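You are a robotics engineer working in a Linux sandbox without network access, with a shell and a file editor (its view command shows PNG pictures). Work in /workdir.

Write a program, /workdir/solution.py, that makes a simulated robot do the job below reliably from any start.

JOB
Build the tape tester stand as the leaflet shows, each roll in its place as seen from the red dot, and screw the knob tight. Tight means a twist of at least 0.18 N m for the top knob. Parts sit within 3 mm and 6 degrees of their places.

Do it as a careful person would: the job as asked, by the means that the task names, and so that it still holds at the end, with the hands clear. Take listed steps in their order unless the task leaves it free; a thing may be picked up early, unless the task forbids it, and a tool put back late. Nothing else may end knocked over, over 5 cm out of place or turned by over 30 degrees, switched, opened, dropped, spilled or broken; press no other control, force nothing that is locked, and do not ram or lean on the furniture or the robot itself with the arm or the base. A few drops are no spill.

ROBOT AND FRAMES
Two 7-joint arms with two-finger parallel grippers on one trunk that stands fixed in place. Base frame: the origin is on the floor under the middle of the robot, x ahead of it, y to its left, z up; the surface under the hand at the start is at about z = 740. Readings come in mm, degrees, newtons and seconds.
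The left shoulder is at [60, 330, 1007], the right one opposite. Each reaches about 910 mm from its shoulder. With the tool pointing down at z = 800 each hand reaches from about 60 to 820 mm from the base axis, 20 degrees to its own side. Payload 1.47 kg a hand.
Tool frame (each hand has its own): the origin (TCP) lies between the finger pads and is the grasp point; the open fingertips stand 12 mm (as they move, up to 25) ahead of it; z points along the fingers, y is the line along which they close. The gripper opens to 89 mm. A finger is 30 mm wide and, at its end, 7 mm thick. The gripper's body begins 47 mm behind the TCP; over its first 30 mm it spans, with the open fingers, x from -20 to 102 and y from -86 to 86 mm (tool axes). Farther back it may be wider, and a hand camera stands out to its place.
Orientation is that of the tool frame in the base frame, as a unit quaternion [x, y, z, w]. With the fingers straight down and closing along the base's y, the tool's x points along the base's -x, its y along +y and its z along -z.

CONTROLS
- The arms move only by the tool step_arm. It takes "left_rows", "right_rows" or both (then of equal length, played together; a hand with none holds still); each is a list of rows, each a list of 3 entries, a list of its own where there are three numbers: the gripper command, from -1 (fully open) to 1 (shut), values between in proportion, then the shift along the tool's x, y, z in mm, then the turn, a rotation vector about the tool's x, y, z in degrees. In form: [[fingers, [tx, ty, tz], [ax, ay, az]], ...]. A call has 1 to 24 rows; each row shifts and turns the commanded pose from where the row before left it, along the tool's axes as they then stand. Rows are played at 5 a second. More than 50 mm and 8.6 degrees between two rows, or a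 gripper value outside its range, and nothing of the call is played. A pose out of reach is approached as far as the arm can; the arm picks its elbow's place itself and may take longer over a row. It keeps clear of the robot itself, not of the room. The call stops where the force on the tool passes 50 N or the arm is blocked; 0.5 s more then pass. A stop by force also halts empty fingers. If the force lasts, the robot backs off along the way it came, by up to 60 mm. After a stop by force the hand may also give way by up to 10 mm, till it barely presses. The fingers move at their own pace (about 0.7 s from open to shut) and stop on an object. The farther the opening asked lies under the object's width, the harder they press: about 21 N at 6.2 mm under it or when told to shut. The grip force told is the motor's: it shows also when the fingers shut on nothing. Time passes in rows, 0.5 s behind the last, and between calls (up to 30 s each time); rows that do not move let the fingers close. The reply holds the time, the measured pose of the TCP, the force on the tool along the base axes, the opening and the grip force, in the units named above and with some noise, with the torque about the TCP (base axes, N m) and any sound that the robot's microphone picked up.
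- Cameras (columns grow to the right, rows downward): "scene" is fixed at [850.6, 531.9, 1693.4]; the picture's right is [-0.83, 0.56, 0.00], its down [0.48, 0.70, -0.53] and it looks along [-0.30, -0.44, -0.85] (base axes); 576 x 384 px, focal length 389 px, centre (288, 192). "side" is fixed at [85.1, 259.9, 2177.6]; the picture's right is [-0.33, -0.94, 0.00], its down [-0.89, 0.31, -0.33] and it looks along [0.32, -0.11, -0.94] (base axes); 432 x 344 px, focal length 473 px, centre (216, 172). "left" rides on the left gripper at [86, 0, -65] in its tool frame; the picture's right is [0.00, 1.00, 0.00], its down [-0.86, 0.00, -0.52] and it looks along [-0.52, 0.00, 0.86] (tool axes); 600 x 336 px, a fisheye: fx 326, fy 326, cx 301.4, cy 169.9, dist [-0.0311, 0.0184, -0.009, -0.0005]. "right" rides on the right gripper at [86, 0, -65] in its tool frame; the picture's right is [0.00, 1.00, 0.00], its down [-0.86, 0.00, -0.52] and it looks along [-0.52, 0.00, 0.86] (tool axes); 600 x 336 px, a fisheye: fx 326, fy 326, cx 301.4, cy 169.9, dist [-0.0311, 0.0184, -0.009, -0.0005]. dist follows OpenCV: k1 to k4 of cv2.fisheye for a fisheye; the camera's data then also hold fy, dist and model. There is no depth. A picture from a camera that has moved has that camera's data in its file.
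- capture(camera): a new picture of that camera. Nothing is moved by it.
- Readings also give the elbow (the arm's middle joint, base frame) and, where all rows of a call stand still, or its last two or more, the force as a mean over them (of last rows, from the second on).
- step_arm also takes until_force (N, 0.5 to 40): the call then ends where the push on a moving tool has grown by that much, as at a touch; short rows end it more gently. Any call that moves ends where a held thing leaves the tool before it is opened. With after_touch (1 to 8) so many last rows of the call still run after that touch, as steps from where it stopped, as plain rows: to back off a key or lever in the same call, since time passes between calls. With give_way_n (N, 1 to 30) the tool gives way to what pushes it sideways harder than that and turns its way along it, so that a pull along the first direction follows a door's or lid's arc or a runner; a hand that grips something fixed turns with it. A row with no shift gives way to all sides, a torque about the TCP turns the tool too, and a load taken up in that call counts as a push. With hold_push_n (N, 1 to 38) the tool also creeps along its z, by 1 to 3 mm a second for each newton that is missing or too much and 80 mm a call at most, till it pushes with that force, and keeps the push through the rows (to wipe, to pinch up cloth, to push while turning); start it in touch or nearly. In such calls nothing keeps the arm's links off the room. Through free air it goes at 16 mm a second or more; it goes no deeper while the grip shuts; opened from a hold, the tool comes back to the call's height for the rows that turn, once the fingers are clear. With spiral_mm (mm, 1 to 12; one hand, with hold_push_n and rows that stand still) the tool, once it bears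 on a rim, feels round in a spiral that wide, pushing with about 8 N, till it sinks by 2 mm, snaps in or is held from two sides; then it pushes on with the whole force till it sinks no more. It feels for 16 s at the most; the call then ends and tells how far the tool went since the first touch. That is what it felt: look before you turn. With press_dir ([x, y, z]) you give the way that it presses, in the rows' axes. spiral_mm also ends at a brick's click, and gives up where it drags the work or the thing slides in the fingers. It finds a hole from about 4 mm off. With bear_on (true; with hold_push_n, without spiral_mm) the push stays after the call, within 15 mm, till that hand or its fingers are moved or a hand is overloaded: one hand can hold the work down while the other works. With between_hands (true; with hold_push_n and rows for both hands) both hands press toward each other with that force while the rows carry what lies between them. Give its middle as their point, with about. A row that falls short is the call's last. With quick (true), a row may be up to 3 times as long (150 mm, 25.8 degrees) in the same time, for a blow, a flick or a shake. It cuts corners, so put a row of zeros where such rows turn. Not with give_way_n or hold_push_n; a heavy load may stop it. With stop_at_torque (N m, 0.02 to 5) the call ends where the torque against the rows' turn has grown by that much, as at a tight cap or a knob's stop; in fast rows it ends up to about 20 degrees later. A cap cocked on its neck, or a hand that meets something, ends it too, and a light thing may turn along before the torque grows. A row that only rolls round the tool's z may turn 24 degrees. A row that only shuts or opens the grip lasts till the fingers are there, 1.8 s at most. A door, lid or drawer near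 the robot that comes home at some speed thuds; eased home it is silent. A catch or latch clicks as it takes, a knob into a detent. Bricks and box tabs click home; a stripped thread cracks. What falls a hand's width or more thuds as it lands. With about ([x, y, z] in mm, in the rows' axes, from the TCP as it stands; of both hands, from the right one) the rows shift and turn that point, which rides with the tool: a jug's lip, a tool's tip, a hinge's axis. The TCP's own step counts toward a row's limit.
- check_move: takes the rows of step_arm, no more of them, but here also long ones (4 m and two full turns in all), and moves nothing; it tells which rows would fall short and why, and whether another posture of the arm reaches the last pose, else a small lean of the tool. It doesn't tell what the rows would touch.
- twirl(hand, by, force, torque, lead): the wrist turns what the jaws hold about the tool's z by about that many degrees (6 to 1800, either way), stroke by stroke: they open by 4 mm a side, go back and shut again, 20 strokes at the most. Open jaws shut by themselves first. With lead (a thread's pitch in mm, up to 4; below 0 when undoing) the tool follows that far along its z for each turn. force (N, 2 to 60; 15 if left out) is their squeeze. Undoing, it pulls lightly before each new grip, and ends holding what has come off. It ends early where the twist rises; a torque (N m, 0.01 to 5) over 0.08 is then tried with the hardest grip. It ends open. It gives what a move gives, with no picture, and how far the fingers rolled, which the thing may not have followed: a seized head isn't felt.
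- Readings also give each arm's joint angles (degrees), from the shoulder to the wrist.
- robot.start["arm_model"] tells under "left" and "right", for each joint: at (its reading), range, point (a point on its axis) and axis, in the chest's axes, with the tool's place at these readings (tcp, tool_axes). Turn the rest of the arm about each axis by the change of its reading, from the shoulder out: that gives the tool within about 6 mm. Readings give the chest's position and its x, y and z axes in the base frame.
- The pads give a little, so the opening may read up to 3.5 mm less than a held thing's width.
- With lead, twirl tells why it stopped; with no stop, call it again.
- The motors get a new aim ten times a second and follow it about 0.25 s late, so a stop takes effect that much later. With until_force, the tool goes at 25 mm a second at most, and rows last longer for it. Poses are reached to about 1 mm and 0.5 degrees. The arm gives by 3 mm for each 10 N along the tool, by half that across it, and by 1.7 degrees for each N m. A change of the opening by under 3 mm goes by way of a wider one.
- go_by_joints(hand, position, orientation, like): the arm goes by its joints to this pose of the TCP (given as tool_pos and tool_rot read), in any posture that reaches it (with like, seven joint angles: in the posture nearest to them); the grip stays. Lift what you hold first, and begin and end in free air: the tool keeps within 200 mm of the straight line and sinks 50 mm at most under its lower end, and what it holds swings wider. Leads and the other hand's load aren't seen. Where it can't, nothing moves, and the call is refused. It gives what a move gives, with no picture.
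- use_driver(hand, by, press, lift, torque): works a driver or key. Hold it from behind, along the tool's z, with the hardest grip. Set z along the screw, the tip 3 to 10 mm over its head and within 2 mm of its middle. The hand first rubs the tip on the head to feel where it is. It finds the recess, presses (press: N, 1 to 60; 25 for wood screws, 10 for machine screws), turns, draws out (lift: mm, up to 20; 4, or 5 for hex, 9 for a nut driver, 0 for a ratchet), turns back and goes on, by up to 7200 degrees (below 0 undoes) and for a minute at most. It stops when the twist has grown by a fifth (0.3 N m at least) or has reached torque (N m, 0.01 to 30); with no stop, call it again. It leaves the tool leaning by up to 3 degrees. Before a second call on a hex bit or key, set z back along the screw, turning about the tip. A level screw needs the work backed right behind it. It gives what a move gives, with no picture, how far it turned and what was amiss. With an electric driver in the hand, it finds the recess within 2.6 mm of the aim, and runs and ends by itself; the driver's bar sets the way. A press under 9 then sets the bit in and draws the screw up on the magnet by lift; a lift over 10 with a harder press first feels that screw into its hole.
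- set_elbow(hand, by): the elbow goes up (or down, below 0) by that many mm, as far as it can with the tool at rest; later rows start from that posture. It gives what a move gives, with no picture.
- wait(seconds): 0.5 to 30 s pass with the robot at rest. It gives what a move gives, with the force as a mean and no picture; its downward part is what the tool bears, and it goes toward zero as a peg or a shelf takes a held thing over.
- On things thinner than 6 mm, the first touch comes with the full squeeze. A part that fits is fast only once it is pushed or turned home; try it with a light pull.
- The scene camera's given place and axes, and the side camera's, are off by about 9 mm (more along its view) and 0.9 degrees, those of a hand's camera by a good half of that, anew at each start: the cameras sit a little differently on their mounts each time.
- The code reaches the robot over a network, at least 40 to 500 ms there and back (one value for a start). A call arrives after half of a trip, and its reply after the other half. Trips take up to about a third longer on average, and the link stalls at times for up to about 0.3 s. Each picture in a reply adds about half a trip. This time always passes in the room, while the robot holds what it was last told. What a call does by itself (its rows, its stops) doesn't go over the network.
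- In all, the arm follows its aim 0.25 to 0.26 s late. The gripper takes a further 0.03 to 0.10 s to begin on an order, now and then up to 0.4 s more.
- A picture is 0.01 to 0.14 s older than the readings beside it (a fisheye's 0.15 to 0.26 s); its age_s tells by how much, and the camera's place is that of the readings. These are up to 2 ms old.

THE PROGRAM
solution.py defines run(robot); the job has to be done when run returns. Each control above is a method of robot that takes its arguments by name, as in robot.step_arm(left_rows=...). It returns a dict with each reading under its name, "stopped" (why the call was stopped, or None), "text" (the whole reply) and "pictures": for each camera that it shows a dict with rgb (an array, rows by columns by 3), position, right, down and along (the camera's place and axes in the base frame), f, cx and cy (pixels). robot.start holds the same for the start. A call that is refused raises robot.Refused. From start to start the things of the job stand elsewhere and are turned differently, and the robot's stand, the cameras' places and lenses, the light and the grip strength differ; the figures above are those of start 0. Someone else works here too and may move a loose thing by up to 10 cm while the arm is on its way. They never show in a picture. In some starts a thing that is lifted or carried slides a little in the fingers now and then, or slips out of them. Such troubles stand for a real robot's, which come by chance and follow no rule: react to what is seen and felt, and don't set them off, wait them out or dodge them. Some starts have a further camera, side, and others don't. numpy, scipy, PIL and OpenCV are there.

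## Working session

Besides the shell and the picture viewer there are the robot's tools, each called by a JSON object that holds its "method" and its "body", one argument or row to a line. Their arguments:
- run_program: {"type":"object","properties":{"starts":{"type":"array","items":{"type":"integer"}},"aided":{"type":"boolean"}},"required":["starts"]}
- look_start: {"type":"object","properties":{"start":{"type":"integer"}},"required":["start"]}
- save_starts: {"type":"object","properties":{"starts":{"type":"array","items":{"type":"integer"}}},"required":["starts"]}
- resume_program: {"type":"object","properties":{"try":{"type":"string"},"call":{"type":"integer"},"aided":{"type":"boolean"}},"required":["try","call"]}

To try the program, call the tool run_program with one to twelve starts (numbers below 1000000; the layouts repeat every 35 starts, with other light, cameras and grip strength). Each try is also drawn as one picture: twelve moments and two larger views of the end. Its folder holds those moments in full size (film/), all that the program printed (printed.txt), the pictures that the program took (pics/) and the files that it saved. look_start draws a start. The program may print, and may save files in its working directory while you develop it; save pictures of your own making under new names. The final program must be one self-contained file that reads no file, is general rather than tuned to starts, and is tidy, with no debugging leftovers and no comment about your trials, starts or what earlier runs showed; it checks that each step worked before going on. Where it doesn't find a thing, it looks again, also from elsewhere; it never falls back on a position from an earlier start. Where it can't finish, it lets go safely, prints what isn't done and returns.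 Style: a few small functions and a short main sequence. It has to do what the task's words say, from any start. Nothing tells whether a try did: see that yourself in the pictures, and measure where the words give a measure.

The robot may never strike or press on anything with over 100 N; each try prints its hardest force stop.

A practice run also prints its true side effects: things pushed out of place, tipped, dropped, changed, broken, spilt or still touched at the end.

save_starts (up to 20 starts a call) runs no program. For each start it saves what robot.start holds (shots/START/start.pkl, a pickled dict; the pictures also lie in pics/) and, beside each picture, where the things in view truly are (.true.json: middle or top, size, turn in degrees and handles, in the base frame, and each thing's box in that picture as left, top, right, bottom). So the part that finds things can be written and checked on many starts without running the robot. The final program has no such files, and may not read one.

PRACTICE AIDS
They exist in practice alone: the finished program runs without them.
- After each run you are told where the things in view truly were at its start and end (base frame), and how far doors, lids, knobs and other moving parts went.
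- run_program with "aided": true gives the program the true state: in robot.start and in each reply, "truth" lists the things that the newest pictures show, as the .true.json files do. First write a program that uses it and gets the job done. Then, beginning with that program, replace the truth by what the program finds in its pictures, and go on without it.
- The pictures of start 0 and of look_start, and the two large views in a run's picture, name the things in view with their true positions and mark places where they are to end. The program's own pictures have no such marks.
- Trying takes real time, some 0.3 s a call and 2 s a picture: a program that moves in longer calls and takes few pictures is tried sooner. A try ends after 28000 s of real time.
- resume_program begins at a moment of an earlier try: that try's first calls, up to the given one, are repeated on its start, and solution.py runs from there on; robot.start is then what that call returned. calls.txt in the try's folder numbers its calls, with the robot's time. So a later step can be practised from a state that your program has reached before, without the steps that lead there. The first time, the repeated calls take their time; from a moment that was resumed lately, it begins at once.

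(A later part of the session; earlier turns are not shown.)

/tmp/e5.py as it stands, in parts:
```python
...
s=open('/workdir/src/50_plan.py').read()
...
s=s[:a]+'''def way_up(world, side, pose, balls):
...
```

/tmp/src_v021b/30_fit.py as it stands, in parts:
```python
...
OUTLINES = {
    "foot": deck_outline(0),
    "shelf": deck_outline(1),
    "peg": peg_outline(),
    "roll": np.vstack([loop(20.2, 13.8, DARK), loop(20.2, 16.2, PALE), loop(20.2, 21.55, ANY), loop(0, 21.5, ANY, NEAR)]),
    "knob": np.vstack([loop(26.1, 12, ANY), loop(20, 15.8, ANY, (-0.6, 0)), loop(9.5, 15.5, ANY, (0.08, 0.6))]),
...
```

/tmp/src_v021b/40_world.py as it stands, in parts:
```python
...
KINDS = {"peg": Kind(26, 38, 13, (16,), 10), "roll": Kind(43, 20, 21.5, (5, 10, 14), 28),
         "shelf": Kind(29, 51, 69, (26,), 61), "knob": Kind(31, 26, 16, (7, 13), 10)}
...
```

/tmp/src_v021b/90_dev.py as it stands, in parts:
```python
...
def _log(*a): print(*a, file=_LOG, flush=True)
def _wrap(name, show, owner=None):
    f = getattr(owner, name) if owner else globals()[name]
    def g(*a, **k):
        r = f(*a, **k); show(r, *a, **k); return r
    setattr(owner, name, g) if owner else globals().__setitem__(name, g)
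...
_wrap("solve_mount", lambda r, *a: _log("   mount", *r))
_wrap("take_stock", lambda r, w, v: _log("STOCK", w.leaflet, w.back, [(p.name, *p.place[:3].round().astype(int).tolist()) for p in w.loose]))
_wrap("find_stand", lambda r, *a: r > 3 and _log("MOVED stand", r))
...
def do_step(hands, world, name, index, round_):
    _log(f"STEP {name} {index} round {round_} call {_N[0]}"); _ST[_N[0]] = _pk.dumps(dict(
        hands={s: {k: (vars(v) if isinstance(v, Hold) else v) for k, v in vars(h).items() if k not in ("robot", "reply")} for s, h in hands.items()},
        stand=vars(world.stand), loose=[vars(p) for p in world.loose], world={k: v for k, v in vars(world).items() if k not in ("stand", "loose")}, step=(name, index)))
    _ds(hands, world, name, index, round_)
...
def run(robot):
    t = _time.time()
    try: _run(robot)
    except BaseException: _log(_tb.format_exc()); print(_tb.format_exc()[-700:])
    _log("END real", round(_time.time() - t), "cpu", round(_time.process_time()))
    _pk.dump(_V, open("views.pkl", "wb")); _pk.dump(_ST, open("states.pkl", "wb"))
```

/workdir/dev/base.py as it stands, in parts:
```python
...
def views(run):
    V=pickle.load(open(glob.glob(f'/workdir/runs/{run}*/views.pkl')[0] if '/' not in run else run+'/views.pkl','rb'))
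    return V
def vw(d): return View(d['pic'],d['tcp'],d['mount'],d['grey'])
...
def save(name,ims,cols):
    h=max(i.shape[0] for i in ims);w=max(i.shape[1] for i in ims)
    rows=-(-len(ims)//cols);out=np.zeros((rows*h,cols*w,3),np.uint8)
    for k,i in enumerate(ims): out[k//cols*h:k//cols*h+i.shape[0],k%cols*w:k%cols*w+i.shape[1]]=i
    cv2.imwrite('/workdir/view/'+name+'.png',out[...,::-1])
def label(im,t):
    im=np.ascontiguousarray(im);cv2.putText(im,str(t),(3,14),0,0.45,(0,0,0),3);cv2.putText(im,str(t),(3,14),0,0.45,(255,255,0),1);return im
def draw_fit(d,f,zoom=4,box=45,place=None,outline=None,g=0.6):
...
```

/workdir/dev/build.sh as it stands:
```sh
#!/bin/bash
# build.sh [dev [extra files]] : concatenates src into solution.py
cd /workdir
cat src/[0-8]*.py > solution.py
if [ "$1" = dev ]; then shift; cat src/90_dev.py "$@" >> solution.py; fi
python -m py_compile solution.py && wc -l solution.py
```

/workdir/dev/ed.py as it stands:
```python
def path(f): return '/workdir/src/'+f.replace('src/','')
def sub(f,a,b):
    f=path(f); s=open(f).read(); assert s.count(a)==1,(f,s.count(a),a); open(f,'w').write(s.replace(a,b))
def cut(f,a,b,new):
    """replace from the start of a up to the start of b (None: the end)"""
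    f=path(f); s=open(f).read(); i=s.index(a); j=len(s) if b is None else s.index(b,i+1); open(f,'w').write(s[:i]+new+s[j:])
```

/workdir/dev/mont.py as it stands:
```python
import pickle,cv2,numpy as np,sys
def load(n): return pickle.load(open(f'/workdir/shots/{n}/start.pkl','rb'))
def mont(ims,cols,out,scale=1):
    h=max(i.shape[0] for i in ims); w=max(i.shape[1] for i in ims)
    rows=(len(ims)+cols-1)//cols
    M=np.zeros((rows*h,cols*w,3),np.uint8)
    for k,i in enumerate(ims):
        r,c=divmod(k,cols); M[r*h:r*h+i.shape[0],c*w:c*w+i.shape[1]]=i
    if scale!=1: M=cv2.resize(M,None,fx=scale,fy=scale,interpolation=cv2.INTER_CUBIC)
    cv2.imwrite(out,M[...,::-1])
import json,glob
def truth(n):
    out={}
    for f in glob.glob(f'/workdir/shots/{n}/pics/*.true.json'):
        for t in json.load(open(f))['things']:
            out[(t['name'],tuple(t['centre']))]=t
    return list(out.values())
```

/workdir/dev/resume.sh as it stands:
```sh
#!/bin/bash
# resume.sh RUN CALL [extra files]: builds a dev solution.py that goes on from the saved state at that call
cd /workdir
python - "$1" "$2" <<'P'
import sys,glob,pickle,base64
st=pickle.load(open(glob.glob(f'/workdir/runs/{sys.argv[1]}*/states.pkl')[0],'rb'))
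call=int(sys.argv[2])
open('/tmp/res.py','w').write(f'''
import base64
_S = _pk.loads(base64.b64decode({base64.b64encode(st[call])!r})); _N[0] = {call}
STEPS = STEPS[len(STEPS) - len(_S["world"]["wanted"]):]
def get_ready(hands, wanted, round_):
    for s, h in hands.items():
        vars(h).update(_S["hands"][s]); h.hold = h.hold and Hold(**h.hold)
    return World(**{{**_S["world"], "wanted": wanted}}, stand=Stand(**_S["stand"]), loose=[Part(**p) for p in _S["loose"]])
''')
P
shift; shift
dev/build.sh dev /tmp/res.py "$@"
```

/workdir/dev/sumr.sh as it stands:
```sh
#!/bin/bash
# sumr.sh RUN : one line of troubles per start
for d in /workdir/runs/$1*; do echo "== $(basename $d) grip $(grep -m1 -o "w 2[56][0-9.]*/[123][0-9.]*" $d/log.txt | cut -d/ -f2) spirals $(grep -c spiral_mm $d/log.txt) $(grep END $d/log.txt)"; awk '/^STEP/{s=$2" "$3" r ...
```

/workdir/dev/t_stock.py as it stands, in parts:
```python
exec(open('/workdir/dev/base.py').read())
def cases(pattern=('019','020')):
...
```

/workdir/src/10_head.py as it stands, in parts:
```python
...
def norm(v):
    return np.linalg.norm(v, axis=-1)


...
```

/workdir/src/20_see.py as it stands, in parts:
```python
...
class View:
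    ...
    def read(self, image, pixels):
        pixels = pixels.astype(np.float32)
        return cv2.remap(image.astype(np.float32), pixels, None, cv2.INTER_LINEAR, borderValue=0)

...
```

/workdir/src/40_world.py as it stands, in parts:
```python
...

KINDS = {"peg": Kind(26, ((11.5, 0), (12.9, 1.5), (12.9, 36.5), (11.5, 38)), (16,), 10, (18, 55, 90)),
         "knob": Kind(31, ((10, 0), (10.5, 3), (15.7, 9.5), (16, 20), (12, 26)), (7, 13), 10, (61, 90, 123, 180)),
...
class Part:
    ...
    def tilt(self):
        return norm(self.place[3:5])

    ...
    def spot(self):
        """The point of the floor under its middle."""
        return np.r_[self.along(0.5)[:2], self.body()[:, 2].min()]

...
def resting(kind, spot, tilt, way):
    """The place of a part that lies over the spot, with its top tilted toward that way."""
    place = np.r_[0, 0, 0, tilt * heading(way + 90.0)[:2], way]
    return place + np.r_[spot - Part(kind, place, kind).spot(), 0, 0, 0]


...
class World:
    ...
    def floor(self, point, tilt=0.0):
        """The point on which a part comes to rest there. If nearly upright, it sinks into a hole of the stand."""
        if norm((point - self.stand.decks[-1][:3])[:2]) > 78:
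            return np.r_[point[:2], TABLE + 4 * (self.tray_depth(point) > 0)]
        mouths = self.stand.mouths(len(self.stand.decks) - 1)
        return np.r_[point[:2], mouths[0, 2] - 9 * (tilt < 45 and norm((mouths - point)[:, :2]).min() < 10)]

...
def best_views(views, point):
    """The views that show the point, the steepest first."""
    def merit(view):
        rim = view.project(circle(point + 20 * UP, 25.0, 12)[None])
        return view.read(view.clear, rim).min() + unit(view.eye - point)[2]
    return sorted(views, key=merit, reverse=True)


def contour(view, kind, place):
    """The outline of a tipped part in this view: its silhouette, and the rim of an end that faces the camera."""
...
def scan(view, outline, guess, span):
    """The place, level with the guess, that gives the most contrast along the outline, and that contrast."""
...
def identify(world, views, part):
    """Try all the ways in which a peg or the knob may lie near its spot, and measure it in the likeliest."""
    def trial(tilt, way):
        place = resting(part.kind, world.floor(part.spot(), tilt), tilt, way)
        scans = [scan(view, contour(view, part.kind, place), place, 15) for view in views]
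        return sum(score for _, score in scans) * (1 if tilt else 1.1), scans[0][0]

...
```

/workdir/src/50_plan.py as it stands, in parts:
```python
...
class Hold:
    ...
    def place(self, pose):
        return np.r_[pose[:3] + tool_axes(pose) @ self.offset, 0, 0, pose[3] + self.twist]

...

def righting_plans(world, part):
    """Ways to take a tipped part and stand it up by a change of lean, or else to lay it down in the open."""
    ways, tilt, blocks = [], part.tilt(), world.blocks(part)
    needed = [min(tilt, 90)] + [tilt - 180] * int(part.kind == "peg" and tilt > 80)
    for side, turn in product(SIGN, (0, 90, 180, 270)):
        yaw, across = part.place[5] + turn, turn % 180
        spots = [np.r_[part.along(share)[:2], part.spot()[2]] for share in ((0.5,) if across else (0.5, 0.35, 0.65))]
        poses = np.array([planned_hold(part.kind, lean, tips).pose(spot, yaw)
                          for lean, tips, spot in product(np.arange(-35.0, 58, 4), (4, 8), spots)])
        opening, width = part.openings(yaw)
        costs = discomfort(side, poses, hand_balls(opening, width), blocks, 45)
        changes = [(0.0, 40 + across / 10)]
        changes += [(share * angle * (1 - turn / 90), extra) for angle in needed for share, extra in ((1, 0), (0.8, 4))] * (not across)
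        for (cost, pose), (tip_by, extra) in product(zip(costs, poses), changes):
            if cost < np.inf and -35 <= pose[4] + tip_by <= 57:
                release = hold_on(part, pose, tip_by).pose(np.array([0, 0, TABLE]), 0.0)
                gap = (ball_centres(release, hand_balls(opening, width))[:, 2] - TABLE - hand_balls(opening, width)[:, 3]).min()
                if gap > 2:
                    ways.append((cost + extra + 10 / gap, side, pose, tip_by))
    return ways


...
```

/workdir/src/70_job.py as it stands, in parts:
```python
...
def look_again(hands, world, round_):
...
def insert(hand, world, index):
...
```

```bash
cd /workdir; for r in 021_start20 019_start3 021_start21 021_start29 020_start12; do echo $r $(grep "^STEP" runs/$r/log.txt | grep -v "round 0" | head -4 | cut -c6- | tr '\n' ';'); done
cat > dev/x_recover.py <<'E'

# dev: begin with a survey, put tipped parts right first, stop after one step
_gr = get_ready
def get_ready(hands, wanted, round_):
    w = _gr(hands, wanted, round_); look_again(hands, w, 0); return w
_ff = find_fallen
def find_fallen(world, views, suspects):
    _ff(world, views, suspects)
    for p in world.loose:
        if p.kind == "peg" and not p.tilt():
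            r, q = identify(world, best_views(views, p.spot())[:3], p)
            if r.tilt(): p.place = r.place
_os = Part.on_stand
Part.on_stand = lambda p: _os(p) or p.tilt() > 0
_ds2 = do_step
def do_step(*a):
    _ds2(*a); raise KeyboardInterrupt
E
cat >> /tmp/e2.py <<'E'
E
python - <<'E'
import sys; sys.path.insert(0,'/workdir/dev')
from ed import *
sub('src/90_dev.py','''[(p.name, *p.place[:3].round().astype(int).tolist()) for p in w.loose]))''','''[(p.name, *p.place[:3].round().astype(int).tolist(), *([round(p.tilt()), round(p.place[5])] if p.tilt() else [])) for p in w.loose]))
_wrap("choose", lambda r, *a: (r[3].tilt() or r[4] is None) and _log("VIA", r[0], r[1].round(), "tip_by", round(r[2]), r[3].name, r[3].spot().round(), round(r[3].tilt())))
_wrap("identify", lambda r, w, v, p: r[0].tilt() and _log("TIPPED", p.name, r[0].spot().round(), round(r[0].tilt()), round(r[0].place[5]), round(r[1], 2)))''')
sub('src/90_dev.py','stand=vars(world.stand), loose','stand={**vars(world.stand), "knob": None}, loose')
E
sed -i 's/(TROUBLE|SLID|MOVED)/(TROUBLE|SLID|MOVED|VIA|TIPPED|Traceback)/' dev/sumr.sh; dev/resume.sh 021_start20 94 dev/x_recover.py 2>&1 | tail -1
```

```text
021_start20 peg 0 round 1 call 87;peg 1 round 1 call 164;peg 1 round 2 call 215;peg 1 round 3 call 268;
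019_start3 peg 2 round 1 call 133;peg 2 round 2 call 175;peg 2 round 3 call 222;peg 2 round 4 call 270;
021_start21 peg 0 round 1 call 54;peg 0 round 2 call 97;peg 3 round 1 call 208;peg 3 round 2 call 239;
021_start29 peg 0 round 1 call 67;peg 2 round 1 call 160;peg 2 round 2 call 190;peg 2 round 1 call 465;
020_start12 knob 0 round 1 call 549;knob 0 round 2 call 570;knob 0 round 3 call 597;knob 0 round 4 call 626;
1459 solution.py
```

```bash
cd /workdir; dev/resume.sh 021_start20 87 dev/x_recover.py 2>&1 | tail -1; sed -n 85,90p runs/021_start20/calls.txt | cut -c1-150; grep -n "^#8[678] " runs/021_start20/log.txt | cut -c1-150
```

```text
1467 solution.py
85 144.6 s capture
86 146.0 s go_by_joints
87 151.5 s step_arm
88 153.4 s step_arm
89 155.8 s go_by_joints
90 157.3 s go_by_joints
96:#86 146.0 l go_b  at [515.5 -47.7 985.5  -0.   25. ] e [ 0. -0.  0.] w 26.1/26.1 F [0.1, -0.3, -1.3]  
98:#87 151.5 l step {'until_force': 4} at [515.  -47.7 870.3  -0.   24.8] e [-0.7  0.  55.2] w 0.0/19.6 F [-0.4, 0.2, -0.9] stopped in row 16 (left ha
100:#88 153.4 l step  at [512.3 -47.4 986.4   0.   24.8] e [-2.7  0.3  1.4] w 0.0/19.8 F [0.7, 0.4, 0.4]  
```

{"method": "resume_program", "body": {
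  "try": "021_start20",
  "call": 87
}}

```text
start 20: the program ran to its end; ended at 297 s after 74 calls; force stops 0; side effects: none; picture: runs/022_start20/film.png
truly, at the start (base frame, mm): tester stand foot middle [554.0, -12.0, 817.0], turned -90.0 degrees; wooden peg middle [741.0, 263.0, 763.0], turned -52.0 degrees; red tester roll middle [485.0, -432.0, 750.0], turned -135.0 degrees; wooden peg middle [654.0, 462.0, 759.0], turned -127.0 degrees; yellow tester roll middle [386.0, -155.0, 750.0], turned 59.0 degrees; wooden peg middle [354.0, 125.0, 759.0], turned -122.0 degrees; green tester roll middle [634.0, -161.0, 754.0], turned 60.0 degrees; wooden peg middle [449.0, 369.0, 759.0], turned -51.0 degrees; blue tester roll middle [716.0, -308.0, 754.0], turned 133.0 degrees; round shelf middle [686.0, 138.0, 765.0], turned -88.0 degrees; wooden peg middle [570.0, 443.0, 759.0], turned -45.0 degrees; pink tester roll middle [473.0, -356.0, 750.0], turned -69.0 degrees; wooden peg middle [813.0, 205.0, 759.0], turned 14.0 degrees; orange tester roll middle [584.0, -234.0, 754.0], turned 6.0 degrees; wooden peg middle [500.0, 181.0, 759.0], turned 127.0 degrees; teal tester roll middle [560.0, -161.0, 754.0], turned -90.0 degrees
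truly, at the end (base frame, mm): tester stand foot middle [554.0, -12.0, 817.0], turned -90.0 degrees; wooden peg middle [741.0, 263.0, 763.0], turned -52.0 degrees; red tester roll middle [485.0, -432.0, 750.0], turned -135.0 degrees; wooden peg middle [654.0, 462.0, 759.0], turned -127.0 degrees; yellow tester roll middle [386.0, -155.0, 750.0], turned 59.0 degrees; wooden peg middle [354.0, 125.0, 759.0], turned -122.0 degrees; green tester roll middle [634.0, -161.0, 754.0], turned 60.0 degrees; wooden peg middle [518.0, -48.0, 773.0], turned -30.0 degrees; blue tester roll middle [716.0, -308.0, 754.0], turned 133.0 degrees; round shelf middle [686.0, 138.0, 765.0], turned -88.0 degrees; wooden peg middle [570.0, 443.0, 759.0], turned -45.0 degrees; pink tester roll middle [473.0, -356.0, 750.0], turned -69.0 degrees; wooden peg middle [401.0, 32.0, 759.0], turned 20.0 degrees; orange tester roll middle [584.0, -234.0, 754.0], turned 6.0 degrees; wooden peg middle [500.0, 181.0, 759.0], turned 127.0 degrees; teal tester roll middle [560.0, -161.0, 754.0], turned -90.0 degrees
Traceback (most recent call last):
  File "solution.py", line 1439, in run
    try: _run(robot)
         ~~~~^^^^^^^
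  File "solution.py", line 1382, in run
    persist(partial(do_step, hands, world, name, index), 7)
    ~~~~~~~^^^^^^^^^^^^^^^^^^^^^^^^^^^^^^^^^^^^^^^^^^^^^^^^
  File "solution.py", line 1353, in persist
    return action(round_)
  File "solution.py", line 1467, in do_step
    _ds2(*a); raise KeyboardInterrupt
              ^^^^^^^^^^^^^^^^^^^^^^^
KeyboardInterrupt
```

```bash
cd /workdir; awk '/^VIA/{p=1} p' runs/022_start20/log.txt | head -34 | cut -c1-170; dev/resume.sh 021_start29 160 dev/x_recover.py; sed -i 's/raise KeyboardInterrupt/raise SystemExit/' dev/x_recover.py; python - <<'E'
import sys; sys.path.insert(0,'/workdir/dev')
from ed import *
sub('src/90_dev.py','    except BaseException: _log','    except SystemExit: pass\n    except BaseException: _log')
E
dev/resume.sh 021_start29 160 dev/x_recover.py
```

```text
VIA right [595. -51. 799. 334. -35.] tip_by 75 peg [585. -46. 761.] 86
#112 202.6 l go_b  at [ 546.7  445.7 1102.2   -6.6   13.9] e [-0.  0. -0.] w 88.8/0.0 F [1.1, 0.4, -0.1]  
#113 204.8 l go_b  at [ 351.3  599.1 1099.8   -0.1    0.2] e [-0.  0. -0.] w 88.8/0.1 F [0.4, 0.3, 0.3]  
#114 206.0 r step  at [ 745.  -250.2 1105.     0.    26.8] e [ 0.  -0.2  0. ] w 36.1/0.0 F [-0.9, 0.7, -0.2]  
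#115 207.9 r go_b  at [ 656.6 -156.8 1045.2  -14.1   -3.8] e [-0.  0. -0.] w 36.1/0.0 F [0.0, -0.5, -0.2]  
#116 209.1 r go_b  at [568.4 -65.  983.1 -26.3 -35. ] e [-0.  0. -0.] w 36.1/0.0 F [1.0, 0.7, -1.9]  
#117 215.4 r step {'until_force': 4} at [594.7 -51.3 842.9 -26.3 -35. ] e [-0.5 -0.2 -0.6] w 36.1/0.1 F [0.2, 0.5, 0.4]  
#118 216.6 r wait  at [594.7 -51.4 843.2 -26.2 -35. ] e [-0.5 -0.3 -0.3] w 36.1/0.0 F [0.9, 0.0, 0.4]  
   fit v6 sight [603.1 -53.7 774.1 -32.9 -76.6 156.9] d [ 0.78  0.88 -0.1   5.11  0.57  3.01] q 0.73
#120 217.6 r step {'until_force': 4} at [595.4 -50.2 837.7 -26.2 -35. ] e [-0.2  0.9 -0.8] w 36.1/0.1 F [-0.6, -1.3, 0.3]  
#121 219.8 r step {'until_force': 4} at [595.7 -50.2 797.9 -26.2 -35. ] e [ 0.1  0.9 -0.6] w 36.1/0.1 F [-0.4, 0.4, -0.1]  
#122 221.0 r wait  at [595.7 -50.2 798.3 -26.2 -35. ] e [ 0.1  0.9 -0.2] w 36.1/0.0 F [-0.2, 0.0, 0.4]  
   fit v7 sight [602.6 -53.2 774.  -31.9 -74.2 157.1] d [-0.5   0.5  -0.13  0.99  2.42  0.18] q 0.57
#124 222.3 r step  at [595.7 -50.2 798.2 -26.2 -35. ] e [ 0.1  0.9 -0.3] w 26.3/26.1 F [0.0, 0.2, 0.0]  
#125 223.9 r step  at [594.9 -51.  843.9 -26.3 -35. ] e [-0.7  0.1  0.4] w 26.3/26.2 F [0.8, -0.3, 0.0]  
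#126 225.5 r step  at [595.7 -51.1 890.9 -26.2 -35. ] e [0.1 0.  0.2] w 26.3/26.2 F [0.0, 0.6, -0.8]  
#127 227.2 r step  at [568.7 -65.5 984.6 -26.2 -35. ] e [-0.3 -0.5 -0.4] w 26.0/26.0 F [-0.1, 0.6, 0.2]  
#128 229.2 r go_b  at [485.9 -21.2 984.7  36.2   2.7] e [-0.  0. -0.] w 26.0/25.7 F [1.0, 0.8, 0.4]  
#129 231.9 r go_b  at [402.9  22.6 984.8  99.9  40.2] e [-0.  0. -0.] w 26.0/26.1 F [-0.1, 0.2, 1.1]  
#130 239.7 r step {'until_force': 4} at [403.8  21.8 806.7 100.2  40.1] e [ 0.7 -0.8 -1.6] w 26.0/25.5 F [-0.2, -0.8, 0.0]  
#131 242.5 r step {'until_force': 3} at [403.3  22.7 780.3 100.   40.1] e [ 0.2  0.1 14. ] w 26.0/25.9 F [0.6, -0.1, 0.5] TOUCH 
#132 243.6 r step  at [403.2  22.7 780.2 100.   40.1] e [-0.1  0.  -0.1] w 37.5/0.1 F [-0.5, 0.9, -0.6]  
#133 245.2 r step  at [403.3  21.4 815.3 100.   40.1] e [ 0.  -1.3  0. ] w 37.5/0.2 F [-0.4, -0.2, -0.5]  
#134 250.4 r step  at [403.3  21.4 984.1 100.   40.1] e [ 0.  -1.3 -0.9] w 37.5/0.0 F [-0.3, -0.4, -0.1]  
#135 251.5 r step  at [403.4  21.5 984.2 100.   40.1] e [ 0.1 -1.2 -0.8] w 43.4/0.1 F [0.3, 0.0, -0.5]  
#136 253.3 r go_b  at [418.2 180.5 984.9  81.9  32.6] e [ 0.  0. -0.] w 43.4/0.0 F [0.1, -0.6, 0.0]  
#137 255.2 r go_b  at [432.5 339.3 984.   59.7  24.8] e [ 0.  0. -0.] w 43.4/0.0 F [-0.8, 0.1, 0.0]  
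#138 262.2 r step {'until_force': 4} at [448.2 366.3 830.7  59.9  24.9] e [1.1 0.7 0.7] w 43.4/0.2 F [0.2, -0.1, -0.1]  
#139 263.3 r wait  at [448.1 366.1 830.5  59.9  24.9] e [1.  0.5 0.5] w 43.4/0.0 F [0.4, 0.1, 0.1]  
   fit v8 sight [449.7 368.6 740.    0.    0.  -40.7] d [1.09 0.41 0.   0.   0.   0.  ] q 0.92
#141 264.4 r step {'until_force': 4} at [449.5 366.  825.4  59.9  24.9] e [ 1.3 -0.   0.4] w 43.4/0.1 F [-0.6, -0.2, 1.0]  
#142 266.6 r step {'until_force': 4} at [449.3 367.2 785.5  59.9  24.9] e [1.1 1.2 0.5] w 43.4/0.0 F [1.2, 0.8, 0.3]  
#143 267.7 r wait  at [449.  367.  785.   59.9  24.9] e [0.8 1.  0. ] w 43.4/0.1 F [-0.7, 0.1, 0.4]  
   fit v9 sight [450.  368.9 740.    0.    0.  -40.7] d [0.29 0.3  0.   0.   0.   0.  ] q 0.74
1467 solution.py
1468 solution.py
```

{"method": "resume_program", "body": {
  "try": "021_start29",
  "call": 160
}}

```text
start 29: the program ran to its end; ended at 416 s after 71 calls; force stops 0; side effects: none; picture: runs/023_start29/film.png
truly, at the start (base frame, mm): tester stand foot middle [422.0, 19.0, 817.0], turned 120.0 degrees; wooden peg middle [510.0, 399.0, 759.0], turned 9.0 degrees; red tester roll middle [446.0, -219.0, 750.0], turned 158.0 degrees; wooden peg middle [704.0, 421.0, 759.0], turned -101.0 degrees; yellow tester roll middle [444.0, -146.0, 750.0], turned 172.0 degrees; wooden peg middle [336.0, 281.0, 759.0], turned 27.0 degrees; green tester roll middle [738.0, 9.0, 750.0], turned 6.0 degrees; wooden peg middle [544.0, 201.0, 759.0], turned 15.0 degrees; blue tester roll middle [566.0, -398.0, 750.0], turned 54.0 degrees; round shelf middle [614.0, 96.0, 765.0], turned -92.0 degrees; wooden peg middle [851.0, 300.0, 759.0], turned -135.0 degrees; pink tester roll middle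 [554.0, -179.0, 754.0], turned 20.0 degrees; wooden peg middle [490.0, 171.0, 759.0], turned 143.0 degrees; orange tester roll middle [708.0, -161.0, 754.0], turned -150.0 degrees; wooden peg middle [608.0, 432.0, 759.0], turned -136.0 degrees; teal tester roll middle [610.0, -48.0, 750.0], turned -109.0 degrees
truly, at the end (base frame, mm): tester stand foot middle [422.0, 19.0, 817.0], turned 120.0 degrees; wooden peg middle [409.0, -30.0, 773.0], turned 170.0 degrees; red tester roll middle [446.0, -219.0, 750.0], turned 158.0 degrees; wooden peg middle [259.0, 259.0, 759.0], turned -131.0 degrees; yellow tester roll middle [444.0, -146.0, 750.0], turned 172.0 degrees; wooden peg middle [336.0, 281.0, 759.0], turned 27.0 degrees; green tester roll middle [738.0, 9.0, 750.0], turned 6.0 degrees; wooden peg middle [544.0, 201.0, 759.0], turned 15.0 degrees; blue tester roll middle [566.0, -398.0, 750.0], turned 54.0 degrees; round shelf middle [614.0, 96.0, 765.0], turned -92.0 degrees; wooden peg middle [851.0, 300.0, 759.0], turned -135.0 degrees; pink tester roll middle [554.0, -179.0, 754.0], turned 20.0 degrees; wooden peg middle [373.0, 32.0, 773.0], turned 133.0 degrees; orange tester roll middle [708.0, -161.0, 754.0], turned -150.0 degrees; wooden peg middle [435.0, 68.0, 773.0], turned 93.0 degrees; teal tester roll middle [610.0, -48.0, 750.0], turned -109.0 degrees
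```

```bash
cd /workdir; dev/sumr.sh 023; grep -E "^STOCK|TOUCH|sight" runs/023_start29/log.txt | cut -c1-420; cat > dev/x_knob.py <<'E'

# dev: begin with a survey
_gr = get_ready
def get_ready(hands, wanted, round_):
    w = _gr(hands, wanted, round_); look_again(hands, w, 0); return w
E
dev/resume.sh 020_start12 549 dev/x_knob.py
```

```text
== 023_start29 grip 22.3 spirals 0 END real 107 cpu 26
  22[] TIPPED peg [401. 252. 739.] 92 75 1.0;  27[peg 2 r0] VIA left [396. 232. 773.  75.  57.] tip_by -88 p;
STOCK [797.   40.5 740. ] -1.0 [('shelf', 613, 97, 740), ('yellow', 445, -145, 740), ('purple', 592, -317, 744), ('blue', 565, -398, 740), ('red', 446, -218, 740), ('teal', 611, -47, 740), ('pink', 554, -179, 744), ('green', 739, 11, 740), ('orange', 708, -161, 744), ('peg', 544, 201, 740), ('peg', 260, 261, 740), ('peg', 337, 282, 740), ('peg', 396, 234, 753, 92, 75), ('peg', 851, 301, 740), ('peg', 904, 311, 740), 
   fit v6 sight [395.8 233.1 751.3 -86.2  24.8  73.6] d [-0.37 -0.83 -1.36  2.35  0.77 -1.11] q 1.00
   fit v7 sight [396.2 232.8 752.  -87.6  24.7  74.3] d [ 0.34 -0.24  0.71 -1.43 -0.07  0.72] q 0.98
#202 366.7 l step {'until_force': 3} at [440.6 172.3 781.7 -20.  -31.5] e [ 2.3 -1.  12.3] w 25.8/22.0 F [-0.1, 0.7, 0.5] TOUCH 
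   fit v8 sight [423.5 178.4 740.    0.    0.  -20.4] d [ 1.36 -0.61  0.    0.    0.    0.  ] q 1.00
   fit v9 sight [423.5 178.3 740.    0.    0.  -20.4] d [-0.02 -0.17  0.    0.    0.    0.  ] q 0.89
#227 412.4 l step {'until_force': 6} at [405.8 -31.1 799.4  19.9  24.6] e [ 1.  -0.1  4.5] w 25.6/21.7 F [-3.3, -0.3, 0.1] TOUCH 
1456 solution.py
```

{"method": "resume_program", "body": {
  "try": "020_start12",
  "call": 549
}}

```text
start 12: the program ran to its end; ended at 1279 s after 143 calls; force stops 0; side effects: none; picture: runs/024_start12/film.png
truly, at the start (base frame, mm): tester stand foot middle [469.0, 187.0, 817.0], turned -126.0 degrees; wooden peg middle [653.0, 523.0, 759.0], turned 146.0 degrees; red tester roll middle [725.0, -195.0, 754.0], turned 46.0 degrees; wooden peg middle [375.0, 373.0, 759.0], turned -117.0 degrees; yellow tester roll middle [440.0, -107.0, 750.0], turned 80.0 degrees; wooden peg middle [680.0, 89.0, 759.0], turned 26.0 degrees; green tester roll middle [703.0, -79.0, 754.0], turned 82.0 degrees; wooden peg middle [578.0, 404.0, 763.0], turned -162.0 degrees; blue tester roll middle [575.0, -355.0, 750.0], turned 43.0 degrees; round shelf middle [697.0, 226.0, 765.0], turned -82.0 degrees; wooden peg middle [500.0, 550.0, 759.0], turned 62.0 degrees; pink tester roll middle [458.0, 25.0, 750.0], turned 66.0 degrees; wooden peg middle [632.0, 425.0, 763.0], turned -56.0 degrees; orange tester roll middle [534.0, 34.0, 750.0], turned -14.0 degrees; wooden peg middle [555.0, 542.0, 759.0], turned 32.0 degrees; teal tester roll middle [546.0, -217.0, 754.0], turned -93.0 degrees
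truly, at the end (base frame, mm): tester stand foot middle [469.0, 187.0, 817.0], turned -125.0 degrees; wooden peg middle [519.0, 196.0, 773.0], turned 46.0 degrees; red tester roll middle [460.0, 236.0, 774.0], turned 25.0 degrees; wooden peg middle [477.0, 144.0, 858.0], turned -97.0 degrees; yellow tester roll middle [420.0, 179.0, 774.0], turned 120.0 degrees; wooden peg middle [477.0, 137.0, 773.0], turned 129.0 degrees; green tester roll middle [478.0, 138.0, 774.0], turned 173.0 degrees; wooden peg middle [462.0, 230.0, 858.0], turned 167.0 degrees; blue tester roll middle [519.0, 197.0, 774.0], turned -128.0 degrees; round shelf middle [469.0, 187.0, 859.0], turned -36.0 degrees; wooden peg middle [513.0, 194.0, 858.0], turned 99.0 degrees; pink tester roll middle [462.0, 231.0, 859.0], turned 72.0 degrees; wooden peg middle [418.0, 179.0, 773.0], turned -55.0 degrees; orange tester roll middle [426.0, 180.0, 859.0], turned -24.0 degrees; wooden peg middle [460.0, 237.0, 773.0], turned -7.0 degrees; teal tester roll middle [477.0, 144.0, 859.0], turned -73.0 degrees
trouble: the hand met something on its way up
The stand is built and the knob is tight.
```

```bash
cd /workdir; dev/sumr.sh 024; grep -E "^STOCK|^STEP|^TROUB|^VIA|^TIPP|sight|stopped|#55[0-3] " runs/024_start12/log.txt | cut -c1-220 | head -40; tail -22 runs/024_start12/log.txt | cut -c1-200 | grep -E "torque|wind_back"
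```

```text
== 024_start12 grip  spirals 0 END real 255 cpu 16
  2[] the hand met something on its way up;  22[] TIPPED knob [753.  58. 740.] 60 246 0.88;  25[knob 0 r0] VIA right [747.  45. 775. 426.  49.] tip_by -60 ;  34[knob 0 r0] TIPPED knob [753.  58. 740.] 62 245 0.85;
#550 1013.5 r step  at [759.1  79.6 820.2  10.   35. ] e [  -0.1    0.1 -164.8] w 0.0/22.7 F [0.4, 1.1, 0.7] stopped in row 1 (right hand): the held thing left the tool; the commanded pose is now the measured one 
TROUBLE the hand met something on its way up
#551 1016.2 r step  at [759.2  80.  984.5  10.   35. ] e [-0.   0.5 -0.5] w 0.0/22.8 F [0.1, -0.7, -0.5]  
#552 1019.0 r go_b  at [ 570.2 -124.5 1068.1   11.7   17.6] e [-0. -0.  0.] w 0.0/22.4 F [-0.1, -0.6, 0.2]  
#553 1020.6 r go_b  at [ 380.1 -329.5 1150.9    0.1    0.3] e [-0. -0.  0.] w 0.0/22.8 F [0.4, -0.6, -0.1]  
TIPPED knob [753.  58. 740.] 60 246 0.88
STOCK [803.   94.5 740. ] 0.0 [('knob', 758, 69, 749, 60, 246)]
STEP knob 0 round 0 call 573
VIA right [747.  45. 775. 426.  49.] tip_by -60 knob [753.  58. 740.] 60
   fit v6 sight [758.   68.6 749.1  56.  -25.6 245.4] d [ 0.31 -0.1   0.4   1.24 -0.74 -0.24] q 0.85
TIPPED knob [753.  58. 740.] 62 245 0.85
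   fit v7 sight [758.   68.5 749.1  56.4 -24.9 246.1] d [-0.02 -0.19 -0.01  0.23  0.69  0.68] q 0.78
   fit v8 sight [422.   20.9 740.    0.    0.  220.2] d [1.17 0.45 0.   0.   0.   0.  ] q 0.66
   fit v9 sight [421.3  20.5 740.    0.    0.    0. ] d [-0.58 -0.42  0.    0.    0.    0.  ] q 0.60
#669 1245.2 r step {'hold_push_n': 5.6000000000000005, 'stop_at_torque': 0.15} at [468.5 187.  916.3 118.5   0.2] e [ 0.1  0.  -0.3] w 31.4/28.0 F [0.3, -0.3, 0.3] T [0.0, -0.01, -0.17] stopped in row 7 (right hand): the
#676 1255.6 r step {'hold_push_n': 8.896, 'stop_at_torque': 0.24} at [ 469.7  187.2  913.4 -173.9   -0.2] e [ 0.6  0.3 -2.2] w 31.5/28.4 F [0.3, 2.0, 1.0] T [0.03, 0.06, -0.1] stopped in row 9 (right hand): the torque gr
#683 1267.2 r step {'hold_push_n': 8.896, 'stop_at_torque': 0.32} at [470.5 187.1 912.8 178.7  -0.2] e [ 2.2 -0.1 -3.1] w 31.2/27.4 F [-0.1, 0.6, 0.2] T [0.01, 0.03, -0.05] stopped in row 12 (right hand): the torque grew
   fit v19 wind_back [ 469.1  186.9  885.     0.     0.  -138.4] d [ 0.63 -0.08 -1.    0.    0.    0.  ] q 0.80
#676 1255.6 r step {'hold_push_n': 8.896, 'stop_at_torque': 0.24} at [ 469.7  187.2  913.4 -173.9   -0.2] e [ 0.6  0.3 -2.2] w 31.5/28.4 F [0.3, 2.0, 1.0] T [0.03, 0.06, -0.1] stopped in row 9 (right 
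   fit v20 wind_back [ 468.3  187.2  885.3    0.     0.  -138.4] d [-0.72  0.33  0.34  0.    0.    0.  ] q 0.82
#683 1267.2 r step {'hold_push_n': 8.896, 'stop_at_torque': 0.32} at [470.5 187.1 912.8 178.7  -0.2] e [ 2.2 -0.1 -3.1] w 31.2/27.4 F [-0.1, 0.6, 0.2] T [0.01, 0.03, -0.05] stopped in row 12 (right ha
   fit v21 wind_back [ 468.5  187.4  885.3    0.     0.  -138.4] d [ 0.19  0.13 -0.02  0.    0.    0.  ] q 0.82
```

```bash
cd /workdir; cat > /tmp/d.py <<'E'
exec(open('/workdir/dev/base.py').read())
from multiprocessing import Pool
class W:
    def __init__(s,z): s.z=z
    def floor(s,p,t=0): return np.r_[p[:2],s.z]
items=[]
for run in sorted(glob.glob('/workdir/runs/019_*')+glob.glob('/workdir/runs/02[01]_*')):
    for i,d in enumerate(views(run)):
        for f in d['fits']:
            kind={len(OUTLINES[k]):k for k in OUTLINES}.get(len(f['outline']))
            if f['who']=='sight' and d['pose'][2]>805 and (kind=='knob' or kind=='peg' and 0.45<f['share']<0.7): items.append((run[15:],i,d,f,kind))
def one(a):
    run,i,d,f,kind=a; v=vw(d); p=Part(kind,f['guess'],kind); w=W(f['guess'][2])
    sc={}
    for t,way in [(0,0),*product(KINDS[kind].rests,range(0,360,12))]:
        pl=resting(kind,w.floor(p.spot()),t,way); sc[t]=max(sc.get(t,0),scan(v,contour(v,kind,pl),pl,15)[1])
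    return f"{run.replace('start','')} v{i} {kind} q{f['share']:.2f} L{d['pose'][4]:.0f} "+" ".join(f"{t}:{s/sc[0]:.2f}" for t,s in sc.items() if t), max(sc.values())/sc[0]
with Pool(2) as p:
    R=p.map(one,items)
print(len(R))
for r,m in R:
    if m>1.0: print(r)
E
python /tmp/d.py; cat > dev/x_flip.py <<'E'

# dev: first turn the knob over, then let the program put it right
_gr = get_ready
def get_ready(hands, wanted, round_):
    w = _gr(hands, wanted, round_); look_again(hands, w, 0); return w
import inspect as _in
exec(_in.getsource(righting_plans).replace("def righting_plans", "def _wrong").replace("[min(tilt, 90)]", "[max(tilt - 180, -90)]"))
_right = righting_plans; _over = [False]
def righting_plans(world, part):
    _over[0] |= part.tilt() > 160
    return (_right if _over[0] else _wrong)(world, part)
def start_thread(hand, world): raise SystemExit
E
dev/resume.sh 020_start12 549 dev/x_flip.py
```

```text
71
19_4 v104 knob q0.65 L-0 61:0.91 90:1.02 123:0.93 180:0.97
19_5 v112 knob q0.55 L25 61:0.89 90:0.92 123:0.79 180:1.01
19_5 v114 knob q0.66 L0 61:0.95 90:1.03 123:0.91 180:1.00
20_11 v67 peg q0.46 L12 18:1.18 55:1.04 90:0.99
20_11 v72 peg q0.59 L25 18:1.09 55:0.82 90:0.84
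20_12 v115 knob q0.28 L25 61:1.46 90:1.43 123:1.39 180:1.01
20_12 v122 knob q0.32 L25 61:1.41 90:1.36 123:1.30 180:1.05
20_12 v135 knob q0.30 L25 61:1.40 90:1.33 123:1.34 180:0.98
20_12 v142 knob q0.35 L25 61:1.38 90:1.32 123:1.31 180:0.96
20_13 v30 peg q0.64 L25 18:1.24 55:0.89 90:0.84
20_13 v90 peg q0.69 L25 18:1.34 55:0.87 90:0.88
20_14 v12 peg q0.65 L25 18:1.38 55:0.83 90:0.82
20_14 v75 peg q0.63 L25 18:1.17 55:0.70 90:0.67
20_14 v85 peg q0.69 L25 18:1.07 55:0.90 90:0.76
20_14 v111 peg q0.67 L25 18:1.06 55:0.92 90:0.76
20_15 v12 peg q0.68 L35 18:1.00 55:0.59 90:0.55
20_15 v111 knob q0.56 L25 61:0.93 90:1.00 123:0.95 180:1.04
20_15 v113 knob q0.51 L0 61:0.97 90:1.07 123:0.96 180:1.01
20_16 v117 knob q0.78 L0 61:0.93 90:1.00 123:0.90 180:0.99
20_17 v14 peg q0.67 L25 18:1.10 55:0.65 90:0.59
20_17 v19 peg q0.67 L25 18:1.12 55:0.69 90:0.63
20_7 v133 knob q0.56 L0 61:0.95 90:1.01 123:0.93 180:1.02
20_8 v26 peg q0.63 L25 18:1.00 55:0.74 90:0.75
20_8 v73 peg q0.65 L25 18:1.06 55:0.69 90:0.62
20_8 v83 peg q0.68 L25 18:1.16 55:0.85 90:0.81
20_9 v35 peg q0.63 L25 18:1.02 55:0.58 90:0.55
21_19 v12 peg q0.65 L25 18:1.33 55:0.86 90:0.84
21_22 v21 peg q0.67 L25 18:1.02 55:0.69 90:0.65
21_23 v59 peg q0.67 L25 18:1.08 55:0.72 90:0.73
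21_23 v99 knob q0.65 L-0 61:0.93 90:1.01 123:0.89 180:1.01
21_25 v26 peg q0.69 L25 18:1.12 55:0.76 90:0.73
21_25 v80 peg q0.65 L25 18:1.01 55:0.68 90:0.59
21_25 v110 knob q0.55 L25 61:0.93 90:1.00 123:0.89 180:1.02
21_27 v101 knob q0.65 L-0 61:0.90 90:0.97 123:0.90 180:1.01
1463 solution.py
```

```bash
cd /workdir; python - <<'E'
import sys; sys.path.insert(0,'/workdir/dev')
from ed import *
f='src/40_world.py'
sub(f,'(18, 55, 90)','(55, 90)')
sub(f,'(1 if tilt else 1.1)','(1 if tilt else 1.18)')
sub(f,'[:, :2]).min() < 10)]','[:, :2]).min() < 13)]')
E
dev/resume.sh 020_start12 549 dev/x_flip.py
```

```text
1463 solution.py
```

{"method": "resume_program", "body": {
  "try": "020_start12",
  "call": 549
}}

```text
start 12: the program ran to its end; ended at 1545 s after 267 calls; force stops 0; side effects: none; picture: runs/025_start12/film.png
truly, at the start (base frame, mm): tester stand foot middle [469.0, 187.0, 817.0], turned -126.0 degrees; wooden peg middle [653.0, 523.0, 759.0], turned 146.0 degrees; red tester roll middle [725.0, -195.0, 754.0], turned 46.0 degrees; wooden peg middle [375.0, 373.0, 759.0], turned -117.0 degrees; yellow tester roll middle [440.0, -107.0, 750.0], turned 80.0 degrees; wooden peg middle [680.0, 89.0, 759.0], turned 26.0 degrees; green tester roll middle [703.0, -79.0, 754.0], turned 82.0 degrees; wooden peg middle [578.0, 404.0, 763.0], turned -162.0 degrees; blue tester roll middle [575.0, -355.0, 750.0], turned 43.0 degrees; round shelf middle [697.0, 226.0, 765.0], turned -82.0 degrees; wooden peg middle [500.0, 550.0, 759.0], turned 62.0 degrees; pink tester roll middle [458.0, 25.0, 750.0], turned 66.0 degrees; wooden peg middle [632.0, 425.0, 763.0], turned -56.0 degrees; orange tester roll middle [534.0, 34.0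, 750.0], turned -14.0 degrees; wooden peg middle [555.0, 542.0, 759.0], turned 32.0 degrees; teal tester roll middle [546.0, -217.0, 754.0], turned -93.0 degrees
truly, at the end (base frame, mm): tester stand foot middle [469.0, 187.0, 817.0], turned -126.0 degrees; wooden peg middle [519.0, 196.0, 773.0], turned 46.0 degrees; red tester roll middle [461.0, 236.0, 774.0], turned 25.0 degrees; wooden peg middle [477.0, 144.0, 858.0], turned -97.0 degrees; yellow tester roll middle [420.0, 179.0, 774.0], turned 120.0 degrees; wooden peg middle [478.0, 137.0, 773.0], turned 129.0 degrees; green tester roll middle [478.0, 138.0, 774.0], turned 173.0 degrees; wooden peg middle [462.0, 231.0, 858.0], turned 167.0 degrees; blue tester roll middle [519.0, 196.0, 774.0], turned -128.0 degrees; round shelf middle [469.0, 187.0, 859.0], turned -36.0 degrees; wooden peg middle [513.0, 194.0, 858.0], turned 99.0 degrees; pink tester roll middle [462.0, 231.0, 859.0], turned 72.0 degrees; wooden peg middle [419.0, 179.0, 773.0], turned -55.0 degrees; orange tester roll middle [426.0, 180.0, 859.0], turned -24.0 degrees; wooden peg middle [460.0, 237.0, 773.0], turned -7.0 degrees; teal tester roll middle [477.0, 143.0, 859.0], turned -73.0 degrees
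trouble: the hand met something on its way up
trouble: no knob is in sight
trouble: the knob is not where it was
trouble: the knob is not where it was
trouble: the knob is not where it was
trouble: no knob is in sight
trouble: the knob is not where it was
trouble: the knob is not where it was
Not done: knob
```

```bash
cd /workdir; grep -E "^STOCK|^STEP|^TROUB|^VIA|^TIPP|sight|TOUCH" runs/025_start12/log.txt | cut -c1-150 | head -44; cat > /tmp/h.py <<'E'
exec(open('/workdir/dev/base.py').read())
ims=[]
for i,d in enumerate(views(sys.argv[1])):
    fs=[f for f in d['fits'] if f['who'] in('sight','identify')]
    if fs and d['pose'][2]<1000:
        f=fs[-1]; ims.append(label(draw_fit(d,f,3,52),f"v{i} q{f['share']:.2f} t{norm(f['place'][3:5]):.0f} L{d['pose'][4]:.0f}"))
save('a',ims[:18],6)
E
python /tmp/h.py 025
```

```text
TROUBLE the hand met something on its way up
STOCK [803.   94.5 740. ] 0.0 []
STEP knob 0 round 0 call 573
TROUBLE no knob is in sight
STEP knob 0 round 1 call 573
STOCK [803.   94.5 740. ] 0.0 [('knob', 753, 57, 740)]
VIA left [750.  58. 776. 340.  25.] tip_by 0 knob [753.  57. 740.] 0
   fit v12 sight [752.  56. 740.   0.   0.   0.] d [-0.88 -1.19  0.    0.    0.    0.  ] q 0.35
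TIPPED knob [753.  58. 740.] 61 121 0.38
VIA left [751.  61. 776. 301.  41.] tip_by 0 knob [753.  58. 740.] 61
   fit v13 sight [760.4  48.6 749.4 -47.7 -39.8 130. ] d [ 1.42  0.7   0.35  4.34 -8.6   9.1 ] q 0.49
TIPPED knob [753.  58. 740.] 61 245 0.84
VIA right [751.  54. 776. 425.  41.] tip_by 0 knob [753.  58. 740.] 61
   fit v14 sight [758.5  68.2 748.7  53.4 -26.3 243.9] d [ 0.89 -0.62 -0.51 -2.28 -0.72 -1.46] q 0.68
TROUBLE the knob is not where it was
STEP knob 0 round 2 call 619
STOCK [803.   94.5 740. ] 0.0 [('knob', 753, 58, 740)]
VIA left [750.  59. 776. 340.  25.] tip_by 0 knob [753.  58. 740.] 0
   fit v21 sight [751.9  55.9 740.    0.    0.  -41.2] d [-1.29 -2.28  0.    0.    0.    0.  ] q 0.35
TIPPED knob [753.  59. 740.] 63 244 0.37
VIA right [751.  55. 776. 424.  41.] tip_by 0 knob [753.  59. 740.] 63
   fit v22 sight [758.2  68.7 749.1  55.1 -25.1 245.8] d [-0.09 -0.33 -0.69 -1.71  2.63  1.7 ] q 0.79
TROUBLE the knob is not where it was
STEP knob 0 round 3 call 658
STOCK [803.   94.5 740. ] 0.0 [('knob', 753, 59, 740)]
VIA left [750.  60. 776. 340.  25.] tip_by 0 knob [753.  59. 740.] 0
   fit v29 sight [752.3  57.2 740.    0.    0.  -41. ] d [-0.86 -1.6   0.    0.    0.    0.  ] q 0.33
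TIPPED knob [753.  59. 740.] 64 243 0.51
VIA right [751.  55. 776. 423.  41.] tip_by 0 knob [753.  59. 740.] 64
   fit v30 sight [758.3  68.3 748.2  53.2 -24.9 243.1] d [-0.05 -1.12 -1.39 -4.12  3.35 -0.33] q 0.84
TROUBLE the knob is not where it was
STEP knob 0 round 4 call 698
STOCK [803.   94.5 740. ] 0.0 []
TROUBLE no knob is in sight
STEP knob 0 round 5 call 721
STOCK [803.  96. 740.] 0.0 [('knob', 753, 58, 740)]
VIA left [750.  59. 776. 340.  25.] tip_by 0 knob [753.  58. 740.] 0
   fit v43 sight [752.1  56.  740.    0.    0.  -33.7] d [-0.79 -2.39  0.    0.    0.    0.  ] q 0.33
TIPPED knob [753.  58. 740.] 63 244 0.34
VIA right [751.  55. 776. 424.  41.] tip_by 0 knob [753.  58. 740.] 63
   fit v44 sight [758.1  68.7 748.8  54.3 -24.7 245.9] d [-0.33 -0.23 -0.88 -2.42  2.73  1.57] q 0.82
VIA right [758.  58. 776.  20.  25.] tip_by 0 knob [761.  59. 740.] 0
   fit v45 sight [751.7  58.9 740.    0.    0.    0. ] d [-9.06 -0.22  0.    0.    0.    0.  ] q 0.42
TIPPED knob [753.  59. 740.] 61 238 0.34
```

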